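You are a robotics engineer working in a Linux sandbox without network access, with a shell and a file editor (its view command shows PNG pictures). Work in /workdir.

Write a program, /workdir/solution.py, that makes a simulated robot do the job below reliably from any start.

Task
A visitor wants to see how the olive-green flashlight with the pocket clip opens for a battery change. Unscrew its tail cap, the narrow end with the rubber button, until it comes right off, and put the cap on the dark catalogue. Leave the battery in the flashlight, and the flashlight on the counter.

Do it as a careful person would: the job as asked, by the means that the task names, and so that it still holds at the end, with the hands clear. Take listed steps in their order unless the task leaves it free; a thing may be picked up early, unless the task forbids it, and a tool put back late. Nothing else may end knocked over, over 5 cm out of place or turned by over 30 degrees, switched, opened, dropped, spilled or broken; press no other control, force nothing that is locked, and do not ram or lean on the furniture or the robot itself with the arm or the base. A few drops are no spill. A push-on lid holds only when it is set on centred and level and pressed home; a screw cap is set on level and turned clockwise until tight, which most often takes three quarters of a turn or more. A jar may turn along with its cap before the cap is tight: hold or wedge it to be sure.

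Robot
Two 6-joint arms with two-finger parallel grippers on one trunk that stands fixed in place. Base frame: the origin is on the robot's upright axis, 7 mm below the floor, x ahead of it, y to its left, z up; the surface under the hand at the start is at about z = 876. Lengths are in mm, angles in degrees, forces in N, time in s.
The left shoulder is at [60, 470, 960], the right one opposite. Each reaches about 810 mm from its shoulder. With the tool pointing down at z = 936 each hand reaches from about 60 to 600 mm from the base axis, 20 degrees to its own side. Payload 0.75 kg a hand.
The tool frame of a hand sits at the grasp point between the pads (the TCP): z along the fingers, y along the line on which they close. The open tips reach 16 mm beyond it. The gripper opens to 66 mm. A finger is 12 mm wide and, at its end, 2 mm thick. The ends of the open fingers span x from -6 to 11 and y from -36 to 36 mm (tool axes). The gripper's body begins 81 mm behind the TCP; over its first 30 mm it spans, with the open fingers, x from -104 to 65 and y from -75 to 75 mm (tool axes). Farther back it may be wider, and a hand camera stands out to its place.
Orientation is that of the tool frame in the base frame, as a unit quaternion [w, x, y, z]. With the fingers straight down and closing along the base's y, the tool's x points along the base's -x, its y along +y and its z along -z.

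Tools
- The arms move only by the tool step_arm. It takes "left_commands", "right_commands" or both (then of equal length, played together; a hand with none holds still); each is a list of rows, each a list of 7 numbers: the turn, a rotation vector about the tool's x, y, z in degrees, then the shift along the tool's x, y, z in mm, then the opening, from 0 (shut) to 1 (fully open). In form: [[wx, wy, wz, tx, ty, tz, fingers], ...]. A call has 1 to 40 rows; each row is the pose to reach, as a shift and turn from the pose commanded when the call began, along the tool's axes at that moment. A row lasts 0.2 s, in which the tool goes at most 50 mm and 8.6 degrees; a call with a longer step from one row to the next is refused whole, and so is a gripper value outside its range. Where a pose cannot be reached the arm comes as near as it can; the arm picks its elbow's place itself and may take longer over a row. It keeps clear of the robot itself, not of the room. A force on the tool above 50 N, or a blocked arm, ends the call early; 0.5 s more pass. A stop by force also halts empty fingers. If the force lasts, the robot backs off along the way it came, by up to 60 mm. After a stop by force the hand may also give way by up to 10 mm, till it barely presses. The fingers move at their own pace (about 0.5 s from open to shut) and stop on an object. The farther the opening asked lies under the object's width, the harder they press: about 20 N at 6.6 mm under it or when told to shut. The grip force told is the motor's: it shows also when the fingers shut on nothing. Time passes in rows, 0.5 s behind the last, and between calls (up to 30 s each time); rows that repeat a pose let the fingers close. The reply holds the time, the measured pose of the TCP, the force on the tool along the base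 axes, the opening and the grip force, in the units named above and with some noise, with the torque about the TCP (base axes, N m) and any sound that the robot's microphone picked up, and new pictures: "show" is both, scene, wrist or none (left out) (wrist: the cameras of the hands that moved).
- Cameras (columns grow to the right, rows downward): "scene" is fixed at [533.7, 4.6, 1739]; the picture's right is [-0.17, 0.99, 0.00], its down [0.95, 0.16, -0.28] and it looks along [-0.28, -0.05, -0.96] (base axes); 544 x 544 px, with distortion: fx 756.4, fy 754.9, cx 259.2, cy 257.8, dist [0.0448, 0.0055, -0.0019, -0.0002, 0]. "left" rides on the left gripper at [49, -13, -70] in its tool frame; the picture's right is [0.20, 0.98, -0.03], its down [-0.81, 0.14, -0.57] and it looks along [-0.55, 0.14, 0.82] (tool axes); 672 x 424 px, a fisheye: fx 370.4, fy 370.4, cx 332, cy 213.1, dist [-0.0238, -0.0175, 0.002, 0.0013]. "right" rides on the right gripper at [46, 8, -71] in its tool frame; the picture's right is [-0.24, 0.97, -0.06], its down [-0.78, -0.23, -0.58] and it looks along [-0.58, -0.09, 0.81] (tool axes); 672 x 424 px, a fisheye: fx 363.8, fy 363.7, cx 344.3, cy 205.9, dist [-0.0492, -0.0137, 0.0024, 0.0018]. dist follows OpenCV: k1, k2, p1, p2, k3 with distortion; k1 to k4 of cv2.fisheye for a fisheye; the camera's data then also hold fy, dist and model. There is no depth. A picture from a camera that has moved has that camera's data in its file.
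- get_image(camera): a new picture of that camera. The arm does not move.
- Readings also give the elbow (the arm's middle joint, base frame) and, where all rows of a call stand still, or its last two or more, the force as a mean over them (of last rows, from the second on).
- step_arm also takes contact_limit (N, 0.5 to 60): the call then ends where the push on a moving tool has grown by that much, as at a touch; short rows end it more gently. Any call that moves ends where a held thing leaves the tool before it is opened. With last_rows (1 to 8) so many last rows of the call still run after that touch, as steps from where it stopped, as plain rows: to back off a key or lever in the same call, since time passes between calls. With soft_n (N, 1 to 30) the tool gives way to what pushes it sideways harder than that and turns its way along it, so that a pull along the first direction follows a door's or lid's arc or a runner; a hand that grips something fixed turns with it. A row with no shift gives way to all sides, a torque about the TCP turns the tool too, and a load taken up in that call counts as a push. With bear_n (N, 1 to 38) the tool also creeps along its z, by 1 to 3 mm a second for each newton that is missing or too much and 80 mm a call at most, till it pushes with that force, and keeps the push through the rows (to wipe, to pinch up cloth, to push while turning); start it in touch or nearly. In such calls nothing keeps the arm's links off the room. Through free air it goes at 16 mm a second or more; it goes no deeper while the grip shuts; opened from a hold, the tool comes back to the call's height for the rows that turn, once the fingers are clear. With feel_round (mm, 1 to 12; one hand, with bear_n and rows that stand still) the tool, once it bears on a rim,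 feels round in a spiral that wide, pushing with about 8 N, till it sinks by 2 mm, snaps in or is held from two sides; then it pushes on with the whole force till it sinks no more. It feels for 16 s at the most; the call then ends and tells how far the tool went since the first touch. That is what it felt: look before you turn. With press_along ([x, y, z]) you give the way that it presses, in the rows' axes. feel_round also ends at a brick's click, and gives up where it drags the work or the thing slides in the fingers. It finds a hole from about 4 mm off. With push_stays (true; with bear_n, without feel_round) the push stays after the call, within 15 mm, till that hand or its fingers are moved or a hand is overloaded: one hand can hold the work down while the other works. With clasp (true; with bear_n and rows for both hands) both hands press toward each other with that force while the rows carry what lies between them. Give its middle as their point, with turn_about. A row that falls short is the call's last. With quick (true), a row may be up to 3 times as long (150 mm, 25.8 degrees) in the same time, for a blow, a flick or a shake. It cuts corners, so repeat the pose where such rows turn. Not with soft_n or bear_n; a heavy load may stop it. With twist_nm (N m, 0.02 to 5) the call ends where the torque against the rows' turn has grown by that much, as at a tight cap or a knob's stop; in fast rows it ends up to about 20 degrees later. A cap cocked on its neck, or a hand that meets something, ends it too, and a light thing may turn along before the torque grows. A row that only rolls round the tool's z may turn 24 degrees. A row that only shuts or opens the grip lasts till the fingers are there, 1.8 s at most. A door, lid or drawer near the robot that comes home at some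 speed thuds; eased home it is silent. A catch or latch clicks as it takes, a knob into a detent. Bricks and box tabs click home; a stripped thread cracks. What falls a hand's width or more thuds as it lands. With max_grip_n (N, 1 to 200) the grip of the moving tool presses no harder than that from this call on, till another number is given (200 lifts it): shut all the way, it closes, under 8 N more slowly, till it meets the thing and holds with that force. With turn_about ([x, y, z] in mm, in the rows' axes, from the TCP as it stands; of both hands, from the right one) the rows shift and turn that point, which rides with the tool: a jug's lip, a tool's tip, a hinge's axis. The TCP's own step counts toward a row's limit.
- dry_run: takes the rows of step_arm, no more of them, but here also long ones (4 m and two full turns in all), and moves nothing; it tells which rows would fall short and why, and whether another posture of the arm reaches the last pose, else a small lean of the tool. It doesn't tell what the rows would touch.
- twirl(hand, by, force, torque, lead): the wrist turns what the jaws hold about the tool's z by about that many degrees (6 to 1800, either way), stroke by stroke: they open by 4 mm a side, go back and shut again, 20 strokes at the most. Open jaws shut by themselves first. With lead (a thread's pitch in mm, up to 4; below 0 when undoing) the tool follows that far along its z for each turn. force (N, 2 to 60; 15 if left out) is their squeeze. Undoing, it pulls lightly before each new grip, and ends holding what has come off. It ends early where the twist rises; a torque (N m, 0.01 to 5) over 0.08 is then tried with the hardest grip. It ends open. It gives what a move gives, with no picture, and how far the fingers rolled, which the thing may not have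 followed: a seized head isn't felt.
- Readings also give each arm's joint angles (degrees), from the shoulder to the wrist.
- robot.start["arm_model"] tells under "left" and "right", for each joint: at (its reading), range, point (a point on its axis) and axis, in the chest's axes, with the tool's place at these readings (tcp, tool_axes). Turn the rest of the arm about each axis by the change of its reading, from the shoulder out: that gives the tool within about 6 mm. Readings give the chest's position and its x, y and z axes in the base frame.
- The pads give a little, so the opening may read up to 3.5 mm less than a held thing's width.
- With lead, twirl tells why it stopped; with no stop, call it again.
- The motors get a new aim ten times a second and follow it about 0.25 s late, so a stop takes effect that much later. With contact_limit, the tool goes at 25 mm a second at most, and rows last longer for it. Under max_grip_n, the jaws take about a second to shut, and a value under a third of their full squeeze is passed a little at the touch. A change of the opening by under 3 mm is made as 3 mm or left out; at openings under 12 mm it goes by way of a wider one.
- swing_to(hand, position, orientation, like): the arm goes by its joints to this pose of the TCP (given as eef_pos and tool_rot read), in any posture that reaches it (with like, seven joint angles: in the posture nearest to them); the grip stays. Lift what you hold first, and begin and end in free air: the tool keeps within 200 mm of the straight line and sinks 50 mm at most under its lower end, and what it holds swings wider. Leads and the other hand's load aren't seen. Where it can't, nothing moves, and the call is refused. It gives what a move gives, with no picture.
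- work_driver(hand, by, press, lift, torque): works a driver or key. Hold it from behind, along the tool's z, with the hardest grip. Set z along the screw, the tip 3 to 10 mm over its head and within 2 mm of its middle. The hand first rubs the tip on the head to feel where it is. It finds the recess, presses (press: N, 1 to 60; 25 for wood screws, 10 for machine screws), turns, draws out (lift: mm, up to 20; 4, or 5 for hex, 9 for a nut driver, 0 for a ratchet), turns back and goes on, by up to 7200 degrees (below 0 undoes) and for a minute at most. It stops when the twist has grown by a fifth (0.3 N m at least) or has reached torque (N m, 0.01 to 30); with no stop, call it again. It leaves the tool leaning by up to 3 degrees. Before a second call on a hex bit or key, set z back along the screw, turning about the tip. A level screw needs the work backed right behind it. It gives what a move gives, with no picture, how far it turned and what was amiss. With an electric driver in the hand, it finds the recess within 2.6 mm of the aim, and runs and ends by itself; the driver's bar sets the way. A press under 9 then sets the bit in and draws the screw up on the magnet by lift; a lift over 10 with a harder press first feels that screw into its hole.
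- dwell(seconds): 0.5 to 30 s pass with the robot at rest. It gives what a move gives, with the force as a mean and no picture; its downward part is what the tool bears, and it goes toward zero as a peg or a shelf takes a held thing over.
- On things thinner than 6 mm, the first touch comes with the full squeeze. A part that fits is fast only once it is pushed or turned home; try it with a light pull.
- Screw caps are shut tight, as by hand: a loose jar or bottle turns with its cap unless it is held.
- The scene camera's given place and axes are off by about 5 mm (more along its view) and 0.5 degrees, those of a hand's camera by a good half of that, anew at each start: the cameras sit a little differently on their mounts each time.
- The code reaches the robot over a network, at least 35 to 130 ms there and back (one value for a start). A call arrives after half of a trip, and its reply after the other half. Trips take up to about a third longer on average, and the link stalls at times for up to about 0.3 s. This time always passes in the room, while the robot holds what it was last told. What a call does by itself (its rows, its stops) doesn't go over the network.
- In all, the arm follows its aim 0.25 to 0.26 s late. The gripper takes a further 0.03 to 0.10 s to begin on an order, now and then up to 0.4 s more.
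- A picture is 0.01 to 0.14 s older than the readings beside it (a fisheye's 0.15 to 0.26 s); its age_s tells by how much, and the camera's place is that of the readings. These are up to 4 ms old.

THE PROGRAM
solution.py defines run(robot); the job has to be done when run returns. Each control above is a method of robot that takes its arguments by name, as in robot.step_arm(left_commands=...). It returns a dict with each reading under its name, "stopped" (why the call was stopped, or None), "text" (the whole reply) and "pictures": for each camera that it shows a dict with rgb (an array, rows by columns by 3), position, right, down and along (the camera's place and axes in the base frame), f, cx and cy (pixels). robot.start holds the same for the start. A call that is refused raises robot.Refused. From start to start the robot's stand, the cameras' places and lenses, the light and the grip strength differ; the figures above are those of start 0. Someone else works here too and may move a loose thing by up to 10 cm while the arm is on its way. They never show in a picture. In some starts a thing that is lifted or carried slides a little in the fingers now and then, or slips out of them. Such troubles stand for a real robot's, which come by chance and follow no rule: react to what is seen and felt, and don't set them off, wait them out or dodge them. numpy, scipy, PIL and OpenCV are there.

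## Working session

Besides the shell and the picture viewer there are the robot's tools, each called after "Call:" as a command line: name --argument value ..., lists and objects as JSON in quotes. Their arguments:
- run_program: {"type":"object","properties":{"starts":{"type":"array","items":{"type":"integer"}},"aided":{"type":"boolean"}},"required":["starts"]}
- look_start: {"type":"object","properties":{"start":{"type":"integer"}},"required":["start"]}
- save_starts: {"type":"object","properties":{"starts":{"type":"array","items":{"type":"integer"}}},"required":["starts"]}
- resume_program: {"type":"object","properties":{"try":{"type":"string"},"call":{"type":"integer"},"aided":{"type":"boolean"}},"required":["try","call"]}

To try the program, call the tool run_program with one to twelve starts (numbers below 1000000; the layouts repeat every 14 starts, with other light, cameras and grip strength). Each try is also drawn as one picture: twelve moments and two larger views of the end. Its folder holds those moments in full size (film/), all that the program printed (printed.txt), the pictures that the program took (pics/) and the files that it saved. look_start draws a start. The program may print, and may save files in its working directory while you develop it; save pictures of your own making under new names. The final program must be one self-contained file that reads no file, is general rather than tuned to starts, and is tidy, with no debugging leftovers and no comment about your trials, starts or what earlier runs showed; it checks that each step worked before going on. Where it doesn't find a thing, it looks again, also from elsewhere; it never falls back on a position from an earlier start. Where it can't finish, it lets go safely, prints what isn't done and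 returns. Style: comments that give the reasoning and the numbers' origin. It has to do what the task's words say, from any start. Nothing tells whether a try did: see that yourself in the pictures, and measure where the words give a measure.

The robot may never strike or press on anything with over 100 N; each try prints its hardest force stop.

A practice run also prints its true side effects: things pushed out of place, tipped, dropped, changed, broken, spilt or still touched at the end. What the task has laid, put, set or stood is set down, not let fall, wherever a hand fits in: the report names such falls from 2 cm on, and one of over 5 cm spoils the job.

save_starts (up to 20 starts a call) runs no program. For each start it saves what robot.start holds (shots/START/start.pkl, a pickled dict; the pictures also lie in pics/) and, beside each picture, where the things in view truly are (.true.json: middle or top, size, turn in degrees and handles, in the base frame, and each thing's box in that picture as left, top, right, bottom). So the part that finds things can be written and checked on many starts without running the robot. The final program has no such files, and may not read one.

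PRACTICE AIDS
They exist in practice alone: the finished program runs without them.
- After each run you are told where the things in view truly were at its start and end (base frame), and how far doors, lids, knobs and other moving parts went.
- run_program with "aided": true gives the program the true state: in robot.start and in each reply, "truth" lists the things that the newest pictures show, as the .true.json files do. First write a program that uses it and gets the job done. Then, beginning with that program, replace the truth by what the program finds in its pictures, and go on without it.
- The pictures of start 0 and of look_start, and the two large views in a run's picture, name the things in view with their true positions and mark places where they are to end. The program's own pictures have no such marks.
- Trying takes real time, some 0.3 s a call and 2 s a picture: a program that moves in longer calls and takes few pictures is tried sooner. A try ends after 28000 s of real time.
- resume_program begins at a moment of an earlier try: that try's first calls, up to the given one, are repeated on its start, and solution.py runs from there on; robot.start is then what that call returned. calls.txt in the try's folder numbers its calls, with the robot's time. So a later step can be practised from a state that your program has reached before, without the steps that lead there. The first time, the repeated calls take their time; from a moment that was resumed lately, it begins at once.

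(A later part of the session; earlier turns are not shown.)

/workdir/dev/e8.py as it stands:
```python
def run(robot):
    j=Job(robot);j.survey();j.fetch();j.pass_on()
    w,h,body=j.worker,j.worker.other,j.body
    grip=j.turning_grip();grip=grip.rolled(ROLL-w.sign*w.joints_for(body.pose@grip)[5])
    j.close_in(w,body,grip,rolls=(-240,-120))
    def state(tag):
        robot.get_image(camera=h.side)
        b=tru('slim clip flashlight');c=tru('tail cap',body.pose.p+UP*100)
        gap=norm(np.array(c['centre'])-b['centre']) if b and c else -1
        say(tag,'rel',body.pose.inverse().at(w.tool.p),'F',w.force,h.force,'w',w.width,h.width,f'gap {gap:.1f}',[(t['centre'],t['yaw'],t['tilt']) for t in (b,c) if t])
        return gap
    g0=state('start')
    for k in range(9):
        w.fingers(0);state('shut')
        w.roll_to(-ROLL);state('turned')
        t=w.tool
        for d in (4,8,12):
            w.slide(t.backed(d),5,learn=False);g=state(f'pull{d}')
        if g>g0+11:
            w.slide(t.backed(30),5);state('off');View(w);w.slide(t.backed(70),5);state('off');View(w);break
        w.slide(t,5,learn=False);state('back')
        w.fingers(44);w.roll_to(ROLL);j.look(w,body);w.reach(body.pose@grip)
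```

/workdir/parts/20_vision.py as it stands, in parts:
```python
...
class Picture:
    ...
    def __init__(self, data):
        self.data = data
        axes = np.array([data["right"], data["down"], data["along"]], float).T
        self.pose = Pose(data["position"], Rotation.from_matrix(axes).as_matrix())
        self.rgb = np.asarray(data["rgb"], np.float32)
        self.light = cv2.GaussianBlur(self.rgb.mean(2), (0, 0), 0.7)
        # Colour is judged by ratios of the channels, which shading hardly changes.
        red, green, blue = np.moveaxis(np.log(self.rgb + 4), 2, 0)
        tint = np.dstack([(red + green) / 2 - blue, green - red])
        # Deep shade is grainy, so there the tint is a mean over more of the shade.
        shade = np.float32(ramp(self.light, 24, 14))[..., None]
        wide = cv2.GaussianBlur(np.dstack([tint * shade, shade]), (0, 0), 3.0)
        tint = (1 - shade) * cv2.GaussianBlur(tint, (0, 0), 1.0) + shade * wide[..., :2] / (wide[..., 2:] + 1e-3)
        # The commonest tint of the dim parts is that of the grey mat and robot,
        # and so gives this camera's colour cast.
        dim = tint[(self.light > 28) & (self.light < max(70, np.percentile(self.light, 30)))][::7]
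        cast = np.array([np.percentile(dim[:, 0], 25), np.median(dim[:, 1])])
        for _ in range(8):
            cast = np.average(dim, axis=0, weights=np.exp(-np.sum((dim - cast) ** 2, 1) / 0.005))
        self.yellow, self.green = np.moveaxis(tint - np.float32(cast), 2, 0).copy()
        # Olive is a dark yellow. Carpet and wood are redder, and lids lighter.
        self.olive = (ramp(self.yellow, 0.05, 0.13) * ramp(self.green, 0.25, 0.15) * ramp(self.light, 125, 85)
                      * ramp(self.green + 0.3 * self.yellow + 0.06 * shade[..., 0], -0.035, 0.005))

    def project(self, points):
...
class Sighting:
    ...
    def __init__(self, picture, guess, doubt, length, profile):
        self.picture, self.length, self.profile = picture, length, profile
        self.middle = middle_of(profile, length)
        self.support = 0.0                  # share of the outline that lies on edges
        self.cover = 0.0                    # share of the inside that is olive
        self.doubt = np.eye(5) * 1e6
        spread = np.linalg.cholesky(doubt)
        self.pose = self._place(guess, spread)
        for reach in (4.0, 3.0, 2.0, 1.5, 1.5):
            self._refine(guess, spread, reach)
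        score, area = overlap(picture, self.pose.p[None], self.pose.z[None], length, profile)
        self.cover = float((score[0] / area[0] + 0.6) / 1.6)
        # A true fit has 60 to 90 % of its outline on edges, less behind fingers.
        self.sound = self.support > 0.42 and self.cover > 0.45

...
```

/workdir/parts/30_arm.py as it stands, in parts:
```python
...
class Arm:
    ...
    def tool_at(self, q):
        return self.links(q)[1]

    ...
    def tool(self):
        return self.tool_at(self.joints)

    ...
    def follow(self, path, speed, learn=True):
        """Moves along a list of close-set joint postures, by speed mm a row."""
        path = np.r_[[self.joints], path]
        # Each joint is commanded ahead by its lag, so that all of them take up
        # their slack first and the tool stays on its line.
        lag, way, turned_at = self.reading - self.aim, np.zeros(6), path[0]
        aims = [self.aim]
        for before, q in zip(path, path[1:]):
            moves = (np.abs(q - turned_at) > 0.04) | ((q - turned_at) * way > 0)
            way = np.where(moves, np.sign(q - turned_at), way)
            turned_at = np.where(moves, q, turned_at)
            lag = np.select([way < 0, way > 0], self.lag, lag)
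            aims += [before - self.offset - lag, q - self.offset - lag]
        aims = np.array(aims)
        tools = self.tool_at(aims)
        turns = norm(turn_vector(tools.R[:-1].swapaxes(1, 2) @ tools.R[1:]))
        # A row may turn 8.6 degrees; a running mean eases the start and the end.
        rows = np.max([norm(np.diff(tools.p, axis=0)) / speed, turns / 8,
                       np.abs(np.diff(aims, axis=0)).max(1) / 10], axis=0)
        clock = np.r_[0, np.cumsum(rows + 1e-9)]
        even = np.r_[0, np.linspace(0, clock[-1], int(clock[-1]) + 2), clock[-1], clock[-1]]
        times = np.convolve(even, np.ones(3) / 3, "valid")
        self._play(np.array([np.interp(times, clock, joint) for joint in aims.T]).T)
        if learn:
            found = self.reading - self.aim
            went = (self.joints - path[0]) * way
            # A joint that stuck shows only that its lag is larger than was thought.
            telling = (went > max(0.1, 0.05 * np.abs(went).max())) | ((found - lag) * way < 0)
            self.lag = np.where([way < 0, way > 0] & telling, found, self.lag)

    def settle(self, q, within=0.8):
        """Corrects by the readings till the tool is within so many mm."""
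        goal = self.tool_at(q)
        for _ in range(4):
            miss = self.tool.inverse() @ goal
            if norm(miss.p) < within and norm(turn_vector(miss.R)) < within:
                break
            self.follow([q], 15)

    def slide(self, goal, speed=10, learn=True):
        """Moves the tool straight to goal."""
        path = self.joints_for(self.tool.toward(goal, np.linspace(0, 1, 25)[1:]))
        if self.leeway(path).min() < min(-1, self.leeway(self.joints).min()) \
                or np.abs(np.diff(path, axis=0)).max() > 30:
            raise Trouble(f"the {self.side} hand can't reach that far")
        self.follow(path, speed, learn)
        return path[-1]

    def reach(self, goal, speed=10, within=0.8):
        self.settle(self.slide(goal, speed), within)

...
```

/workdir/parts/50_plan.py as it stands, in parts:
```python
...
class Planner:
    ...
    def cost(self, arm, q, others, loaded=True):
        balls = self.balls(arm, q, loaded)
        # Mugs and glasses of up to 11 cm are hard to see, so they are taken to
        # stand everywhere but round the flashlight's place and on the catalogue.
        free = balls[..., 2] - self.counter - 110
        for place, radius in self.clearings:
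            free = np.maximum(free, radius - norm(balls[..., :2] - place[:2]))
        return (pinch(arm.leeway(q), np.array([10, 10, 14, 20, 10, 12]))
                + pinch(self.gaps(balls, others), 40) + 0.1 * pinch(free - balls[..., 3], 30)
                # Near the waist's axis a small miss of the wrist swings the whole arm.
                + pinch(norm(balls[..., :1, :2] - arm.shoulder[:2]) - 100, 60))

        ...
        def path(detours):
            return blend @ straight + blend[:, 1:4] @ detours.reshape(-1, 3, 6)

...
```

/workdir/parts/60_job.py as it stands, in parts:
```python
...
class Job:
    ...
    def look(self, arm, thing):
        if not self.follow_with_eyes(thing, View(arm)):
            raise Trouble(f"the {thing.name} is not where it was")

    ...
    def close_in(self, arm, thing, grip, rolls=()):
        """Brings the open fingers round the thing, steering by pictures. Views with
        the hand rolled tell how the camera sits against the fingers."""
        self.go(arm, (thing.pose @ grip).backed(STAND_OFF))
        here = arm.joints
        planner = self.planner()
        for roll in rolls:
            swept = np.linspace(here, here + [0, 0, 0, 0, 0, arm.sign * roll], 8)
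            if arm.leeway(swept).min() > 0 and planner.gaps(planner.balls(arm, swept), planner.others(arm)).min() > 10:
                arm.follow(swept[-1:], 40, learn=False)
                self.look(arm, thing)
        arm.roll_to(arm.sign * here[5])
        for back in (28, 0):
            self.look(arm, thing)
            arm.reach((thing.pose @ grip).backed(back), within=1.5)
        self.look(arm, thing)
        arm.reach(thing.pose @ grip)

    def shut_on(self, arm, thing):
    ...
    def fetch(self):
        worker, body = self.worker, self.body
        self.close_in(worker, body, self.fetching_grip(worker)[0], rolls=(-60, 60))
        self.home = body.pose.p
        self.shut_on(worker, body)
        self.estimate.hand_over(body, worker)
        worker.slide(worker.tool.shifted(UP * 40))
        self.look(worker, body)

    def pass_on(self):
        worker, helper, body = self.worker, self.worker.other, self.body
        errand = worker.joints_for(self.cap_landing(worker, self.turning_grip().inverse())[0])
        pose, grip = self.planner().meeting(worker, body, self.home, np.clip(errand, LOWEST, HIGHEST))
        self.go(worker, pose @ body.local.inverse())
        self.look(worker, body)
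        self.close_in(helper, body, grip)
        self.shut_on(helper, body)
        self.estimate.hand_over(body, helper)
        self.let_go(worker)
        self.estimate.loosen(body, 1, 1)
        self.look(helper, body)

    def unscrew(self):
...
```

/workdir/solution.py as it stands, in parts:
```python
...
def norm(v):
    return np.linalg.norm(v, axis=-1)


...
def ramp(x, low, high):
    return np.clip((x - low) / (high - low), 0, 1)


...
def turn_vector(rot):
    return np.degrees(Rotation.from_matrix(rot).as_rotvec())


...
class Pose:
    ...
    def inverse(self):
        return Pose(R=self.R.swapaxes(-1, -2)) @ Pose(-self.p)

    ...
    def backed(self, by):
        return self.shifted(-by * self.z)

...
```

```bash
cd /workdir && python3 - <<'E'
s=open('parts/30_arm.py').read()
old=s[s.index("        if learn:\n"):s.index("    def slide(")]
new='''        if learn:
            change = self.reading - self.aim - lag
            went = (self.joints - path[0]) * way
            # A joint that stuck shows only that its lag is larger than was thought.
            trust = np.select([went > max(0.1, 0.05 * np.abs(went).max()), change * way < 0], [0.7, 1.0])
            self.lag += np.array([way < 0, way > 0]) * trust * change

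    def settle(self, q, within):
        """Corrects by the readings till the tool is within so many mm and degrees.
        The joints come to rest some 0.25 degrees off at random, so 1 mm is luck."""
        goal = self.tool_at(q)
        for tries in range(8):
            miss = self.tool.inverse() @ goal
            if max(norm(miss.p), norm(turn_vector(miss.R))) < within + 0.15 * tries:
                break
            self.follow([q], 15)

'''
s=s.replace(old,new).replace("speed=10, within=0.8)","speed=10, within=1.2)")
open('parts/30_arm.py','w').write(s)
s=open('parts/20_vision.py').read()
s=s.replace('''        self.olive = (ramp(self.yellow, 0.05, 0.13) * ramp(self.green, 0.25, 0.15) * ramp(self.light, 125, 85)
                      * ramp(self.green + 0.3 * self.yellow + 0.06 * shade[..., 0], -0.035, 0.005))
''','''        shade = shade[..., 0]
        self.olive = (ramp(self.yellow - 0.05 * shade, 0.05, 0.13) * ramp(self.light, 135, 90)
                      * ramp(self.green + 0.3 * self.yellow + 0.06 * shade, -0.035, 0.005)
                      * ramp(self.green, 0.25, 0.15))
''').replace("self.support > 0.42 and self.cover > 0.45","self.support > 0.4 and self.cover > 0.4")
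open('parts/20_vision.py','w').write(s)
s=open('parts/60_job.py').read()
s=s.replace('''        for back in (28, 0):
            self.look(arm, thing)
            arm.reach((thing.pose @ grip).backed(back), within=1.5)
        self.look(arm, thing)
        arm.reach(thing.pose @ grip)
''','''        for back, within in ((28, 3), (0, 1.2 if arm is self.worker else 2.5)):
            self.look(arm, thing)
            arm.reach((thing.pose @ grip).backed(back), within=within)
''').replace('''        self.look(helper, body)
''','''        self.look(worker, body)
''')
open('parts/60_job.py','w').write(s)
s=open('parts/50_plan.py').read()
s=s.replace("np.array([10, 10, 14, 20, 10, 12])","np.array([10, 10, 22, 20, 10, 12])")
open('parts/50_plan.py','w').write(s)
E
cat parts/[1-6]*.py dev/e8.py dev/debug.py > solution.py
```

```text
(no output)
```

Call:
run_program --starts '[0]' --aided true

```text
start 0: the program ran to its end; ended at 203 s after 117 calls; force stops 0; side effects: finch was pushed out of place; finch is still touched; finch/cap is still touched; picture: runs/021_start0/film.png
truly, at the start (base frame, mm): slim clip flashlight middle [490.0, -44.0, 929.0], turned -14.0 degrees; finch flashlight tail switch middle [490.0, -44.0, 1008.0], slid to -0.0 (shut 0.0, open 2.0); tail cap middle [490.0, -44.0, 995.0], turned -14.0 degrees; bound catalogue middle [437.0, -221.0, 880.0], turned -93.0 degrees; lid middle [502.0, -461.0, 1071.0], turned -103.0 degrees; water bottle middle [502.0, -461.0, 975.0], turned -103.0 degrees; lid middle [638.0, -369.0, 1071.0], turned -58.0 degrees; water bottle middle [638.0, -369.0, 975.0], turned -58.0 degrees
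truly, at the end (base frame, mm): slim clip flashlight middle [405.0, -95.0, 1044.0], turned 48.0 degrees; finch flashlight tail switch middle [372.0, -141.0, 1183.0], slid to -0.0 (shut 0.0, open 2.0); tail cap middle [375.0, -138.0, 1171.0], turned -163.0 degrees; finch flashlight pocket clip middle [408.0, -111.0, 1069.0], turned to -0.0 degrees (shut 0.0, open 6.0); battery middle [396.0, -106.0, 1077.0], turned 55.0 degrees; bound catalogue middle [437.0, -221.0, 880.0], turned -93.0 degrees; spec card middle [708.0, -77.0, 910.0], turned -91.0 degrees; spec card middle [713.0, -242.0, 910.0], turned -90.0 degrees; lid middle [502.0, -461.0, 1071.0], turned -103.0 degrees; spec card middle [716.0, 85.0, 910.0], turned -92.0 degrees; lid middle [638.0, -369.0, 1071.0], turned -58.0 degrees; water bottle middle [638.0, -369.0, 975.0], turned -58.0 degrees; water bottle middle [502.0, -461.0, 975.0], turned -103.0 degrees; long flashlight middle [791.0, 82.0, 1000.0], turned -92.0 degrees; spec card middle [717.0, -398.0, 910.0], turned -89.0 degrees
truly, parts that move: finch flashlight tail switch slides from 0 (shut) to 2 (open) mm: -0 at the start, -0 to -0 on the way, -0 at the end; finch flashlight pocket clip turns from 0 (shut) to 6 (open) degrees: -0 at the start, -0 to -0 on the way, -0 at the end; stoat flashlight tail switch slides from 0 (shut) to 2 (open) mm: -0 at the start, -0 to -0 on the way, -0 at the end; flashlights drawer slides from 0 (shut) to 353 (open) mm: 43.9 at the start, 43.9 to 43.9 on the way, 43.9 at the end; heron flashlight tail switch slides from 0 (shut) to 2 (open) mm: -0 at the start, -0 to -0 on the way, -0 at the end; wren flashlight tail switch slides from 0 (shut) to 2 (open) mm: -0 at the start, -0 to -0 on the way, -0 at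 the end
```

```bash
cd /workdir && cat $(ls -d runs/* | tail -1)/dbg.txt | sed -n '/fingers l 0/,$p' | cut -c1-250 | head -70
```

```text
[50 88s]   fingers l 0 -> 24.2 F [-0.4  0.7 -1. ]
[51 90s]   fingers r 66 -> 65.8 F [15.6 11.7  6.7]
[53 92s]   see#10 r fla ok 0.47/0.58 inn [-0.8 -0.7  0.6  0.5 -0.1] L 132.7 tilt 22 err [ 2.2  0.2 -1.1] 22
[54 99s]  go r [ 377. -135. 1175.] q [ 45.  10.  58.   3.  91. 145.]
[56 105s]   see#11 r fla ok 0.88/0.89 inn [-0.3 -0.1 -1.4 -0.5  0.5] L 132.5 tilt 21 err [ 1.8 -0.1 -1. ] 22
[58 109s]   see#12 r fla ok 0.88/0.87 inn [ 0.1  1.3 -0.3 -0.2 -0.2] L 132.6 tilt 22 err [ 2.   0.2 -1. ] 22
[60 114s]   see#13 r fla ok 0.86/1.02 inn [ 0.5  0.2  0.8 -0.4 -0.4] L 132.6 tilt 22 err [ 2.2  0.5 -1. ] 22
[61 116s]   settle r [-0.2 -0.7 -1.5] q [ 46.  11.  64.   2.  84. 145.]
[62 116s]   see#14 r fla ok 0.92/0.98 inn [ 0.4 -0.3 -0.  -0.1 -0.1] L 132.6 tilt 22 err [ 2.3  0.5 -0.9] 22
[63 118s]   settle r [-0.4  0.6  0.7] q [ 46.  12.  67.   2.  79. 145.]
[64 118s] start rel [  0.2   0.7 129.8] F [2.5 1.7 8.3] [ 0.5 -0.7  0.6] w 65.8 24.0 gap 65.0 [([407.0, -93.0, 1044.0], 49.0, 22), ([392.0, -113.0, 1104.0], 49.0, 22)]
[65 120s]   fingers r 0 -> 22.0 F [3.1 1.6 9. ]
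[66 120s] shut rel [  0.    0.3 129.5] F [3.1 1.6 9. ] [ 1.1 -0.1 -0.1] w 22.0 24.0 gap 65.9 [([407.0, -93.0, 1043.0], 49.0, 22), ([392.0, -113.0, 1104.0], 49.0, 22)]
[68 128s] turned rel [  0.4   0.1 130. ] F [-11.3 -12.5  -4.1] [ 4.5 -3.5  0.5] w 22.0 24.0 gap 65.9 [([407.0, -93.0, 1041.0], 49.0, 23), ([392.0, -113.0, 1102.0], -23.0, 23)]
[70 130s] pull4 rel [  0.1   0.5 130.1] F [ 0.3  0.2 -3.7] [ 3.6 -2.7  0.2] w 22.0 24.0 gap 65.9 [([406.0, -93.0, 1042.0], 49.0, 22), ([391.0, -113.0, 1103.0], -22.0, 22)]
[72 132s] pull8 rel [  0.2   0.6 130.1] F [-2.8  0.6 -8.1] [-5.1  3.3 -0.5] w 22.0 24.0 gap 65.6 [([405.0, -95.0, 1043.0], 48.0, 22), ([390.0, -114.0, 1104.0], -22.0, 22)]
[74 134s] pull12 rel [ -0.1   0.5 129.8] F [ -3.3   1.1 -10.2] [-6.3  2.7  0.6] w 22.0 24.0 gap 66.6 [([404.0, -96.0, 1044.0], 48.0, 22), ([389.0, -115.0, 1106.0], -22.0, 22)]
[76 136s] back rel [  0.1   0.4 130.1] F [13.1 16.4 11.4] [-1.5  0.5 -2.8] w 22.0 24.0 gap 66.2 [([406.0, -94.0, 1044.0], 49.0, 22), ([391.0, -115.0, 1105.0], -23.0, 22)]
[77 138s]   fingers r 44 -> 44.0 F [ 9.8 11.3  5.5]
[79 146s]   see#15 r fla ok 0.83/0.92 inn [-1.3 -0.5  1.3 -0.2 -0.5] L 132.2 tilt 22 err [2.5 0.1 0.3] 22
[83 151s]   settle r [ 0.1 -0.5  0.8] q [ 46.  11.  69.   3.  79. 145.]
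[84 153s]   fingers r 0 -> 22.0 F [-11.3 -13.3  -6.3]
[85 153s] shut rel [ -0.3  -0.2 130. ] F [-11.3 -13.3  -6.3] [-1.7  0.7 -2.8] w 22.0 24.0 gap 66.2 [([406.0, -94.0, 1044.0], 49.0, 22), ([391.0, -115.0, 1105.0], -23.0, 22)]
[87 161s] turned rel [ -0.1  -0.3 130.5] F [-10.6 -12.1  -2.6] [-2.6  1.6 -3.5] w 22.0 24.0 gap 67.1 [([407.0, -94.0, 1043.0], 49.0, 22), ([391.0, -114.0, 1105.0], -89.0, 22)]
[89 163s] pull4 rel [ -0.    0.2 130.7] F [12.4 12.7  4.4] [-1.9  1.5 -1.9] w 22.0 24.0 gap 65.9 [([405.0, -95.0, 1045.0], 48.0, 22), ([390.0, -115.0, 1106.0], -89.0, 22)]
[91 164s] pull8 rel [  0.1   0.4 130.8] F [ -1.3   1.6 -13.9] [-2.   0.2 -2.2] w 22.0 24.0 gap 66.9 [([404.0, -96.0, 1045.0], 48.0, 22), ([389.0, -116.0, 1107.0], -89.0, 22)]
[93 166s] pull12 rel [ -0.4   0.2 130.9] F [ -6.9  -4.1 -20. ] [-2.3 -1.2 -0.7] w 22.0 24.0 gap 67.6 [([402.0, -97.0, 1048.0], 48.0, 21), ([388.0, -117.0, 1111.0], -89.0, 21)]
[95 169s] back rel [ -0.6  -0.2 130.9] F [ 1.4  2.  11.5] [-0.2  0.8 -2.2] w 22.0 24.0 gap 66.2 [([407.0, -93.0, 1045.0], 49.0, 23), ([392.0, -114.0, 1106.0], -89.0, 22)]
[96 170s]   fingers r 44 -> 44.0 F [-0.3  0.3  5.9]
[98 179s]   see#16 r fla ok 0.86/0.93 inn [ 0.1 -0.8  1.6 -0.  -0.5] L 132.0 tilt 22 err [1.7 0.4 0.5] 23
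[101 183s]   settle r [0.5 0.1 0.6] q [ 46.  11.  68.   2.  79. 145.]
[102 184s]   fingers r 0 -> 22.0 F [13.4 13.2  8. ]
[103 184s] shut rel [ -1.    0.2 129.8] F [13.4 13.2  8. ] [-1.1  0.9 -2.1] w 22.0 24.0 gap 65.9 [([406.0, -94.0, 1045.0], 49.0, 23), ([391.0, -114.0, 1106.0], -89.0, 23)]
[105 193s] turned rel [ -0.7   0.9 130.9] F [8.5 8.6 2.2] [-1.4  0.9 -1.5] w 22.0 24.0 gap 68.1 [([405.0, -95.0, 1044.0], 49.0, 23), ([390.0, -116.0, 1107.0], -162.0, 21)]
[107 194s] pull4 rel [ -1.4   1.3 134.2] F [ -2.6  -1.8 -10.5] [-0.6  0.5 -2.1] w 22.0 24.0 gap 70.7 [([405.0, -95.0, 1044.0], 49.0, 23), ([388.0, -117.0, 1109.0], -162.0, 21)]
[109 196s] pull8 rel [ -0.7   1.  137.9] F [ -1.1  -2.1 -10.5] [-1.1  0.7 -1.9] w 22.0 24.0 gap 74.9 [([405.0, -95.0, 1044.0], 48.0, 23), ([387.0, -118.0, 1113.0], -162.0, 21)]
[111 198s] pull12 rel [ -2.2   1.8 142. ] F [ 2.3  2.4 -7.4] [-1.6  1.  -2.5] w 22.0 24.0 gap 78.8 [([405.0, -95.0, 1044.0], 48.0, 23), ([385.0, -120.0, 1116.0], -162.0, 20)]
[113 200s] off rel [ -1.5   1.9 159.4] F [-1.3  0.7 -9.8] [-1.1 -0.3 -1. ] w 22.0 24.0 gap 96.9 [([405.0, -95.0, 1044.0], 48.0, 23), ([381.0, -125.0, 1133.0], -162.0, 20)]
[116 202s] off rel [ -0.5  -0.4 200.4] F [ 0.   2.3 -9.7] [-1.1 -0.6 -1.2] w 22.0 24.0 gap 137.1 [([405.0, -95.0, 1044.0], 48.0, 23), ([375.0, -137.0, 1171.0], -163.0, 21)]
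[117 202s] real 298 cpu 11
```

```bash
cd /workdir && ls -la . parts dev && wc -l parts/*
```

```text
.:
total 96
drwxr-xr-x  8 agent agent  4096 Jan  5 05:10 .
drwxr-xr-x 22 root  root   4096 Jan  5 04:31 ..
drwxr-xr-x  2 agent agent  4096 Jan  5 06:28 dev
drwxr-xr-x  2 agent agent  4096 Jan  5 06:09 parts
drwxr-xr-x  2 agent agent  4096 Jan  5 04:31 pics
drwxr-xr-x 34 agent agent  4096 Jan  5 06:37 runs
drwxr-xr-x 62 agent agent  4096 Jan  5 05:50 shots
-rw-r--r--  1 agent agent 61431 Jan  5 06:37 solution.py
drwxr-xr-x  3 agent agent  4096 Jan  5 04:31 start0

dev:
total 5556
drwxr-xr-x 2 agent agent    4096 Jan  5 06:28 .
drwxr-xr-x 8 agent agent    4096 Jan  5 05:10 ..
-rw-r--r-- 1 agent agent    3489 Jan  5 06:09 debug.py
-rw-r--r-- 1 agent agent     877 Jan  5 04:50 e1.py
-rw-r--r-- 1 agent agent     938 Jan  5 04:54 e2.py
-rw-r--r-- 1 agent agent    1707 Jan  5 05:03 e3.py
-rw-r--r-- 1 agent agent     699 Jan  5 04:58 e4.py
-rw-r--r-- 1 agent agent    1567 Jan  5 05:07 e5.py
-rw-r--r-- 1 agent agent     808 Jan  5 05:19 e6.py
-rw-r--r-- 1 agent agent     550 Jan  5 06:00 e7.py
-rw-r--r-- 1 agent agent    1120 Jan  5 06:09 e8.py
-rw-r--r-- 1 agent agent    1328 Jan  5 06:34 e9.py
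-rw-r--r-- 1 agent agent  202051 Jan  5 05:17 fits.pkl
-rw-r--r-- 1 agent agent 1235331 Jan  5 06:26 m0.png
-rw-r--r-- 1 agent agent 1790696 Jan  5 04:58 m1.png
-rw-r--r-- 1 agent agent 2331668 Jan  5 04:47 m2.png
-rw-r--r-- 1 agent agent     683 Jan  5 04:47 mont.py
-rw-r--r-- 1 agent agent     478 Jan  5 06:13 ol.py
-rw-r--r-- 1 agent agent     598 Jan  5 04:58 olive.py
-rw-r--r-- 1 agent agent     854 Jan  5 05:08 rect.py
-rw-r--r-- 1 agent agent     890 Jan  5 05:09 rect2.py
-rw-r--r-- 1 agent agent     444 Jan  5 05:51 show.py
-rw-r--r-- 1 agent agent     837 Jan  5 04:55 showlog.py
-rw-r--r-- 1 agent agent     862 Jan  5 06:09 sights.py
-rw-r--r-- 1 agent agent    1089 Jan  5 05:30 t_cat.py
-rw-r--r-- 1 agent agent    1153 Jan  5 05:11 t_col.py
-rw-r--r-- 1 agent agent     952 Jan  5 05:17 t_err.py
-rw-r--r-- 1 agent agent    1743 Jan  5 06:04 t_find.py
-rw-r--r-- 1 agent agent     730 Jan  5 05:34 t_fit.py
-rw-r--r-- 1 agent agent    1899 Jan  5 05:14 t_prof.py
-rw-r--r-- 1 agent agent     952 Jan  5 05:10 v.py
-rw-r--r-- 1 agent agent    5255 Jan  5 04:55 xlib.py

parts:
total 76
drwxr-xr-x 2 agent agent  4096 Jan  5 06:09 .
drwxr-xr-x 8 agent agent  4096 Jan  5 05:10 ..
-rw-r--r-- 1 agent agent  3547 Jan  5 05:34 10_geometry.py
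-rw-r--r-- 1 agent agent 13848 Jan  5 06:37 20_vision.py
-rw-r--r-- 1 agent agent  4049 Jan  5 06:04 25_find.py
-rw-r--r-- 1 agent agent  8630 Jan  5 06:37 30_arm.py
-rw-r--r-- 1 agent agent  6407 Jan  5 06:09 40_estimate.py
-rw-r--r-- 1 agent agent 10306 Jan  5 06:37 50_plan.py
-rw-r--r-- 1 agent agent 10035 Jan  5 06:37 60_job.py
  128 parts/10_geometry.py
  258 parts/20_vision.py
   77 parts/25_find.py
  171 parts/30_arm.py
  152 parts/40_estimate.py
  182 parts/50_plan.py
  216 parts/60_job.py
 1184 total
```

```bash
cd /workdir && cat parts/10_geometry.py parts/20_vision.py
```

```text
import cv2
import numpy as np
from scipy.spatial.transform import Rotation

UP = np.array([0.0, 0.0, 1.0])


class Trouble(Exception):
    """A step did not work; the message says what was seen or felt."""


# ---------------------------------------------------------------- geometry
# Lengths are in mm and angles in degrees. Most functions also take stacks of
# vectors, rotations or poses, so that a search can rate many tries at once.

def dot(a, b):
    return np.sum(a * b, axis=-1)


def norm(v):
    return np.linalg.norm(v, axis=-1)


def column(x):
    return np.asarray(x, float)[..., None]


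def unit(v):
    return v / column(norm(v) + 1e-12)


def ramp(x, low, high):
    return np.clip((x - low) / (high - low), 0, 1)


def turn(vector):
    """Rotation matrix of a rotation vector."""
    flat = np.radians(np.reshape(vector, (-1, 3)))
    return Rotation.from_rotvec(flat).as_matrix().reshape(np.shape(vector) + (3,))


def turn_vector(rot):
    return np.degrees(Rotation.from_matrix(rot).as_rotvec())


def rot_y(angle):
    return turn(column(angle) * [0, 1, 0])


def rot_z(angle):
    return turn(column(angle) * UP)


def angle_between(a, b):
    return np.degrees(np.arctan2(norm(np.cross(a, b)), dot(a, b)))


def align(a, b):
    """The least rotation that takes direction a to direction b."""
    return turn(unit(np.cross(a, b)) * column(angle_between(a, b)))


def across(v, axis):
    """The part of v that is square to the unit vector axis."""
    return v - axis * column(dot(v, axis))


def bearing(v):
    return np.degrees(np.arctan2(v[..., 1], v[..., 0]))


def slopes(function, x, step=0.01):
    """Jacobian by differences."""
    value = function(x)
    return np.array([function(x + step * e) - value for e in np.eye(len(x))]).T / step


def cheapest(cost, guess, spread, counts, narrowing=0.6):
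    """Random search: each round scatters tries, ever closer, round the best so far."""
    random = np.random.default_rng(0)
    best = np.atleast_2d(np.array(guess, float))
    for k, count in enumerate(counts):
        scatter = random.normal(size=(count, best.shape[1])) * spread * narrowing ** k
        tries = np.r_[best, best[random.integers(len(best), size=count)] + scatter]
        best = tries[np.argsort(cost(tries))[:12]]
    return best[0]


class Pose:
    """A frame: place p and axes R (columns)."""

    def __init__(self, p=(0, 0, 0), R=np.eye(3)):
        self.p, self.R = np.array(p, float), np.array(R, float)

    def __matmul__(self, other):
        return Pose(self.p + (self.R @ column(other.p))[..., 0], self.R @ other.R)

    def inverse(self):
        return Pose(R=self.R.swapaxes(-1, -2)) @ Pose(-self.p)

    def at(self, points):
        """Where a point, or a list of points, of this frame lies."""
        if np.ndim(points) == 1:
            return self.p + self.R @ points
        return self.p[..., None, :] + points @ self.R.swapaxes(-1, -2)

    def shifted(self, by):
        return Pose(self.p + by, self.R)

    def backed(self, by):
        return self.shifted(-by * self.z)

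    def rolled(self, angle):
        return Pose(self.p, self.R @ rot_z(angle))

    def turned(self, rot, about):
        return Pose(about, rot) @ self.shifted(-about)

    def toward(self, other, share):
        """The poses at these shares of the straight way to other."""
        return Pose(self.p + column(share) * (other.p - self.p),
                    self.R @ turn(column(share) * turn_vector(self.R.T @ other.R)))

    @property
    def z(self):
        return self.R[..., 2]


# ---------------------------------------------------------------- pictures

class Picture:
    """One picture with its lens, its place and its colour maps."""

    def __init__(self, data):
        self.data = data
        axes = np.array([data["right"], data["down"], data["along"]], float).T
        self.pose = Pose(data["position"], Rotation.from_matrix(axes).as_matrix())
        self.rgb = np.asarray(data["rgb"], np.float32)
        self.light = cv2.GaussianBlur(self.rgb.mean(2), (0, 0), 0.7)
        # Colour is judged by ratios of the channels, which shading hardly changes.
        red, green, blue = np.moveaxis(np.log(self.rgb + 4), 2, 0)
        tint = np.dstack([(red + green) / 2 - blue, green - red])
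        # Deep shade is grainy, so there the tint is a mean over more of the shade.
        shade = np.float32(ramp(self.light, 24, 14))[..., None]
        wide = cv2.GaussianBlur(np.dstack([tint * shade, shade]), (0, 0), 3.0)
        tint = (1 - shade) * cv2.GaussianBlur(tint, (0, 0), 1.0) + shade * wide[..., :2] / (wide[..., 2:] + 1e-3)
        # The commonest tint of the dim parts is that of the grey mat and robot,
        # and so gives this camera's colour cast.
        dim = tint[(self.light > 28) & (self.light < max(70, np.percentile(self.light, 30)))][::7]
        cast = np.array([np.percentile(dim[:, 0], 25), np.median(dim[:, 1])])
        for _ in range(8):
            cast = np.average(dim, axis=0, weights=np.exp(-np.sum((dim - cast) ** 2, 1) / 0.005))
        self.yellow, self.green = np.moveaxis(tint - np.float32(cast), 2, 0).copy()
        # Olive is a dark yellow. Carpet and wood are redder, and lids lighter.
        shade = shade[..., 0]
        self.olive = (ramp(self.yellow - 0.05 * shade, 0.05, 0.13) * ramp(self.light, 135, 90)
                      * ramp(self.green + 0.3 * self.yellow + 0.06 * shade, -0.035, 0.005)
                      * ramp(self.green, 0.25, 0.15))

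    def project(self, points):
        x, y, z = np.moveaxis((points - self.pose.p) @ self.pose.R, -1, 0)
        k = self.data["dist"]
        if self.data["model"] == "fisheye":
            r = np.hypot(x, y) + 1e-9
            t = np.arctan2(r, z)
            t2 = np.minimum(t * t, 1.5)
            t = t * (1 + t2 * (k[0] + t2 * (k[1] + t2 * (k[2] + t2 * k[3]))))
            u, v = x / r * t, y / r * t
        else:
            a, b = x / np.maximum(z, 1), y / np.maximum(z, 1)
            r2 = np.minimum(a * a + b * b, 2)
            radial = 1 + r2 * (k[0] + r2 * (k[1] + r2 * k[4]))
            u = a * radial + 2 * k[2] * a * b + k[3] * (r2 + 2 * a * a)
            v = b * radial + 2 * k[3] * a * b + k[2] * (r2 + 2 * b * b)
        return np.stack([self.data["cx"] + self.data["f"] * u,
                         self.data["cy"] + self.data["fy"] * v], -1)

    def rays(self, pixels):
        uv = ((np.reshape(pixels, (-1, 2)) - [self.data["cx"], self.data["cy"]])
              / [self.data["f"], self.data["fy"]])
        lens = cv2.fisheye if self.data["model"] == "fisheye" else cv2
        flat = lens.undistortPoints(uv[:, None], np.eye(3), np.array(self.data["dist"], float))
        return unit(np.c_[flat.reshape(-1, 2), np.ones(len(uv))]) @ self.pose.R.T

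    def shows(self, pixels, margin=0):
        size = np.array(self.light.shape[::-1]) - 1
        return np.all((pixels >= margin) & (pixels <= size - margin), axis=-1)

    @staticmethod
    def sample(image, pixels):
        """Values of image at an (n, m, 2) array of pixels; 0 outside."""
        return cv2.remap(image, pixels.astype(np.float32), None, cv2.INTER_LINEAR)


# ---------------------------------------------------------------- the flashlight's outline

# (height, radius) from the lens end, in shares of the length from the lens to
# the cap's top; measured on side views. The length itself is found by looking.
BODY = [(0.03, 0.106), (0.26, 0.106), (0.355, 0.082), (0.385, 0.076), (0.825, 0.074)]
CAP = [(0.826, 0.086), (0.927, 0.087), (0.982, 0.082), (1.0, 0.071)]
BUTTON = (1.001, 0.055)
WHOLE = BODY + CAP
HEAD_GRIP = 0.15                    # the middle of the head, which is the widest part


def outline(picture, pose, length, profile):
    """Points of the outline that the camera sees, in the thing's own frame,
    and for each the direction in the picture that leads out of the olive."""
    height, radius = np.array(profile).T * length
    eye = pose.inverse().at(picture.pose.p)
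    toward, off_axis = np.arctan2(eye[1], eye[0]), np.hypot(eye[0], eye[1]) + 1e-6

    def ring(h, r, a):
        return np.stack(np.broadcast_arrays(r * np.cos(toward + a), r * np.sin(toward + a), h), -1)

    def see(points):
        return picture.project(pose.at(points))

    # Candidates: each rim, and on each cone the two lines that a ray grazes.
    around = np.linspace(0, 2 * np.pi, 36, endpoint=False)
    points = [ring(h, r, around) for h, r in zip(height, radius)]
    onward = [ring(h, r, around + 0.02) for h, r in zip(height, radius)]
    solid = np.zeros(np.array(picture.light.shape) * 2, np.uint8)
    for i in range(len(height) - 1):
        steps = int((height[i + 1] - height[i]) / 2.5)
        slope = (radius[i + 1] - radius[i]) / (height[i + 1] - height[i])
        graze = (radius[i] + slope * (eye[2] - height[i])) / off_axis
        h = np.linspace(height[i], height[i + 1], steps + 2)
        r = np.interp(h, height, radius)
        discs = see(ring(h[:, None], r[:, None], around)).clip(-2000, 2000)
        for k in range(0, steps + 1, 3):
            hull = cv2.convexHull(np.int32(discs[k:k + 4].reshape(-1, 2) * 32))
            cv2.fillConvexPoly(solid, hull, 1, shift=4)
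        if steps and abs(graze) < 1:
            for a in (np.arccos(graze), -np.arccos(graze)):
                points.append(ring(h[1:-1], r[1:-1], a))
                onward.append(ring(h[1:-1] + 0.3, r[1:-1] + 0.3 * slope, a))
    points, onward = np.concatenate(points), np.concatenate(onward)
    pixels = see(points)
    normals = unit(see(onward) - pixels)[:, ::-1] * [1, -1]
    # Those with the thing on one side only belong to the outline.
    sides = picture.sample(solid, 2 * (pixels[:, None] + normals[:, None] * [[1.3], [-1.3]]))
    normals[sides[:, 0] > 0] *= -1
    keep = (sides[:, 0] != sides[:, 1]) & picture.shows(pixels, 4)
    points, normals = points[keep], normals[keep]
    # From above, the grey button is a sharp ring inside the cap.
    if profile[-1] == CAP[-1] and eye[2] - length > 0.7 * off_axis:
        button = ring(BUTTON[0] * length, BUTTON[1] * length, around)
        pixels = see(button)
        points = np.r_[points, button]
        normals = np.r_[normals, unit(pixels.mean(0) - pixels)]
    return points, normals


def find_edges(picture, pixels, normals, span):
    """How far along each normal the olive ends (pixels), and how clearly."""
    steps = np.arange(-span - 5, span + 5.1, 0.5)
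    line = pixels[:, None] + normals[:, None] * steps[:, None]
    tangents = (normals[:, ::-1] * [1, -1])[:, None]
    olive, light, yellow = (sum(picture.sample(image, line + k * tangents) for k in (-1.5, 0, 1.5)) / 3
                            for image in (picture.olive, picture.light, picture.yellow))
    # The olive map tells which edge is meant, the sharper brightness where it is.
    olive = cv2.blur(olive, (9, 1))
    inside, outside = olive[:, 4:-16], olive[:, 16:-4]
    slope = np.hypot((light[:, 11:-7] - light[:, 7:-11]) / 50, (yellow[:, 11:-7] - yellow[:, 7:-11]) * 1.5)
    before, here, after = slope[:, :-2], slope[:, 1:-1], slope[:, 2:]
    clear = ((here >= before) & (here > after)) * ramp(here, 0.02, 0.14) \
        * (0.2 + 0.8 * ramp(inside - outside, 0, 0.5)) * (1 - outside)
    steps = steps[10:-10]
    best = np.arange(len(pixels)), np.argmax(clear * here ** 0.2 * np.exp(-(steps / span) ** 2), axis=1)
    fine = 0.25 * (after[best] - before[best]) / (2 * here[best] - before[best] - after[best] + 1e-6)
    return steps[best[1]] + np.clip(fine, -0.25, 0.25), clear[best]


def overlap(picture, feet, axes, length, profile):
    """Rates many placings at once: the olive that each covers, less the other
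    colours that it covers, and all that it covers (as solid angles)."""
    height, radius = np.array(profile).T * length
    slices = 16
    thick = (height[-1] - height[0]) / slices
    h = np.r_[height[0] + thick * (np.arange(slices) + 0.5), height[0], height[-1]]
    r = np.interp(np.minimum(h, height[-1] - 3), height, radius)
    middle = feet[:, None] + axes[:, None] * h[:, None]
    sight = middle - picture.pose.p
    far = norm(sight)
    steep = -dot(sight, axes[:, None]) / far
    side = unit(np.cross(axes, sight[:, 0]))[:, None] * r[:, None]
    out = unit(across(sight[:, 0], axes))[:, None] * (r[-2:] * [-1, 1])[:, None] * np.sign(steep[:, -2:, None])

    def gain(points):
        # Fingers and glints may hide olive, so other colours count less.
        pixels = picture.project(points)
        return 1.6 * picture.sample(picture.olive, pixels) - 0.6 * picture.shows(pixels)

    # A strip along the axis, and half a disc at each end.
    area = np.c_[2 * r[:-2] * thick * np.sqrt(1 - steep[:, :-2] ** 2),
                 np.pi / 2 * r[-2:] ** 2 * np.abs(steep[:, -2:])] / far ** 2
    strip = sum(gain((middle + k * side)[:, :-2]) for k in (-0.88, -0.44, 0, 0.44, 0.88)) / 5
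    ends = sum(gain(middle[:, -2:] + a * side[:, -2:] + b * out)
               for a, b in ((-0.8, 0.3), (0, 0.85), (0.8, 0.3))) / 3
    score = np.sum(area * np.c_[strip, ends], axis=1)
    if profile[-1] == CAP[-1]:
        button = np.pi * (BUTTON[1] * length / far[:, -1]) ** 2 * np.maximum(steep[:, -1], 0)
        score -= 1.5 * button * gain(middle[:, -1:] + axes[:, None])[:, 0]
    return score, area.sum(1)


def middle_of(profile, length):
    return UP * (profile[0][0] + profile[-1][0]) / 2 * length


def displaced(pose, middle, x):
    """The pose, shifted by x[:3] and tilted about its middle by x[3:] degrees."""
    return pose.turned(turn(x[..., 3:] @ pose.R[:, :2].T), pose.at(middle)).shifted(x[..., :3])


def displacement(pose, middle, other):
    """The x for which displaced(pose, middle, x) has the axis of other."""
    return np.r_[other.at(middle) - pose.at(middle),
                 turn_vector(align(pose.z, other.z)) @ pose.R[:, :2]]


class Sighting:
    """The outline, fitted to a picture near a guess whose displacement has the
    covariance doubt. The pose has its origin at the lens, z toward the tail."""

    def __init__(self, picture, guess, doubt, length, profile):
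        self.picture, self.length, self.profile = picture, length, profile
        self.middle = middle_of(profile, length)
        self.support = 0.0                  # share of the outline that lies on edges
        self.cover = 0.0                    # share of the inside that is olive
        self.doubt = np.eye(5) * 1e6
        spread = np.linalg.cholesky(doubt)
        self.pose = self._place(guess, spread)
        for reach in (4.0, 3.0, 2.0, 1.5, 1.5):
            self._refine(guess, spread, reach)
        score, area = overlap(picture, self.pose.p[None], self.pose.z[None], length, profile)
        self.cover = float((score[0] / area[0] + 0.6) / 1.6)
        # A true fit has 60 to 90 % of its outline on edges, less behind fingers.
        self.sound = self.support > 0.4 and self.cover > 0.4

    def _place(self, guess, spread):
        """The placing that covers the most olive, and is not too unlikely."""
        shape = self.length, self.profile
        size = overlap(self.picture, guess.p[None], guess.z[None], *shape)[1]

        def cost(tries):
            poses = displaced(guess, self.middle, tries @ spread.T)
            score, area = overlap(self.picture, poses.p, poses.z, *shape)
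            return 0.006 * dot(tries, tries) - score / (0.7 * size + 0.3 * area)

        best = cheapest(cost, np.zeros(5), 1.0, (5000, 2500, 1500, 1000), narrowing=0.43)
        return displaced(guess, self.middle, spread @ best)

    def _refine(self, guess, spread, reach):
        """Pulls the outline onto the edges within reach mm of it. The clip, glints
        and fingers hide or falsify some, so edges that lie far off count little."""
        picture, pose = self.picture, self.pose
        sight = pose.at(self.middle) - picture.pose.p
        per_mm = min(picture.data["f"] / norm(sight), 8)
        points, normals = outline(picture, pose, self.length, self.profile)
        if len(points) < 20:
            self.support = 0.0
            return
        pixels = picture.project(pose.at(points))
        offset, clear = find_edges(picture, pixels, normals, max(3, round(reach * per_mm)))
        effect = slopes(lambda x: np.sum(
            picture.project(displaced(pose, self.middle, x).at(points)) * normals, axis=1), np.zeros(5))
        prior = np.linalg.inv(spread @ spread.T) * 3
        wanted = displacement(pose, self.middle, guess)
        slack = max(0.7, 0.2 * reach * per_mm)
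        x = np.zeros(5)
        for wider in (4, 3, 2, 1.5, 1, 1, 1, 1):
            weight = clear / ((wider * slack) ** 2 + (offset - effect @ x) ** 2)
            x = np.linalg.solve(effect.T * weight @ effect + prior,
                                effect.T * weight @ offset + prior @ wanted)
        self.pose = displaced(pose, self.middle, x)
        self.support = float(np.mean((clear > 0.3) & (np.abs(offset - effect @ x) < max(1.2, 0.6 * per_mm))))
        # Neighbouring edge points err alike, so only a tenth of them count. Blur
        # may shift all of them by 0.3 pixels, and the profile is good to 1.2 %.
        inverse = np.linalg.inv(effect.T * weight @ effect + 1e-6 * np.eye(5))
        swell = 0.3 * inverse @ effect.T @ weight
        depth = np.r_[0.012 * sight, 0, 0]
        self.doubt = 10 * inverse + np.outer(swell, swell) + np.outer(depth, depth) + 0.5 ** 2 * np.eye(5)
```

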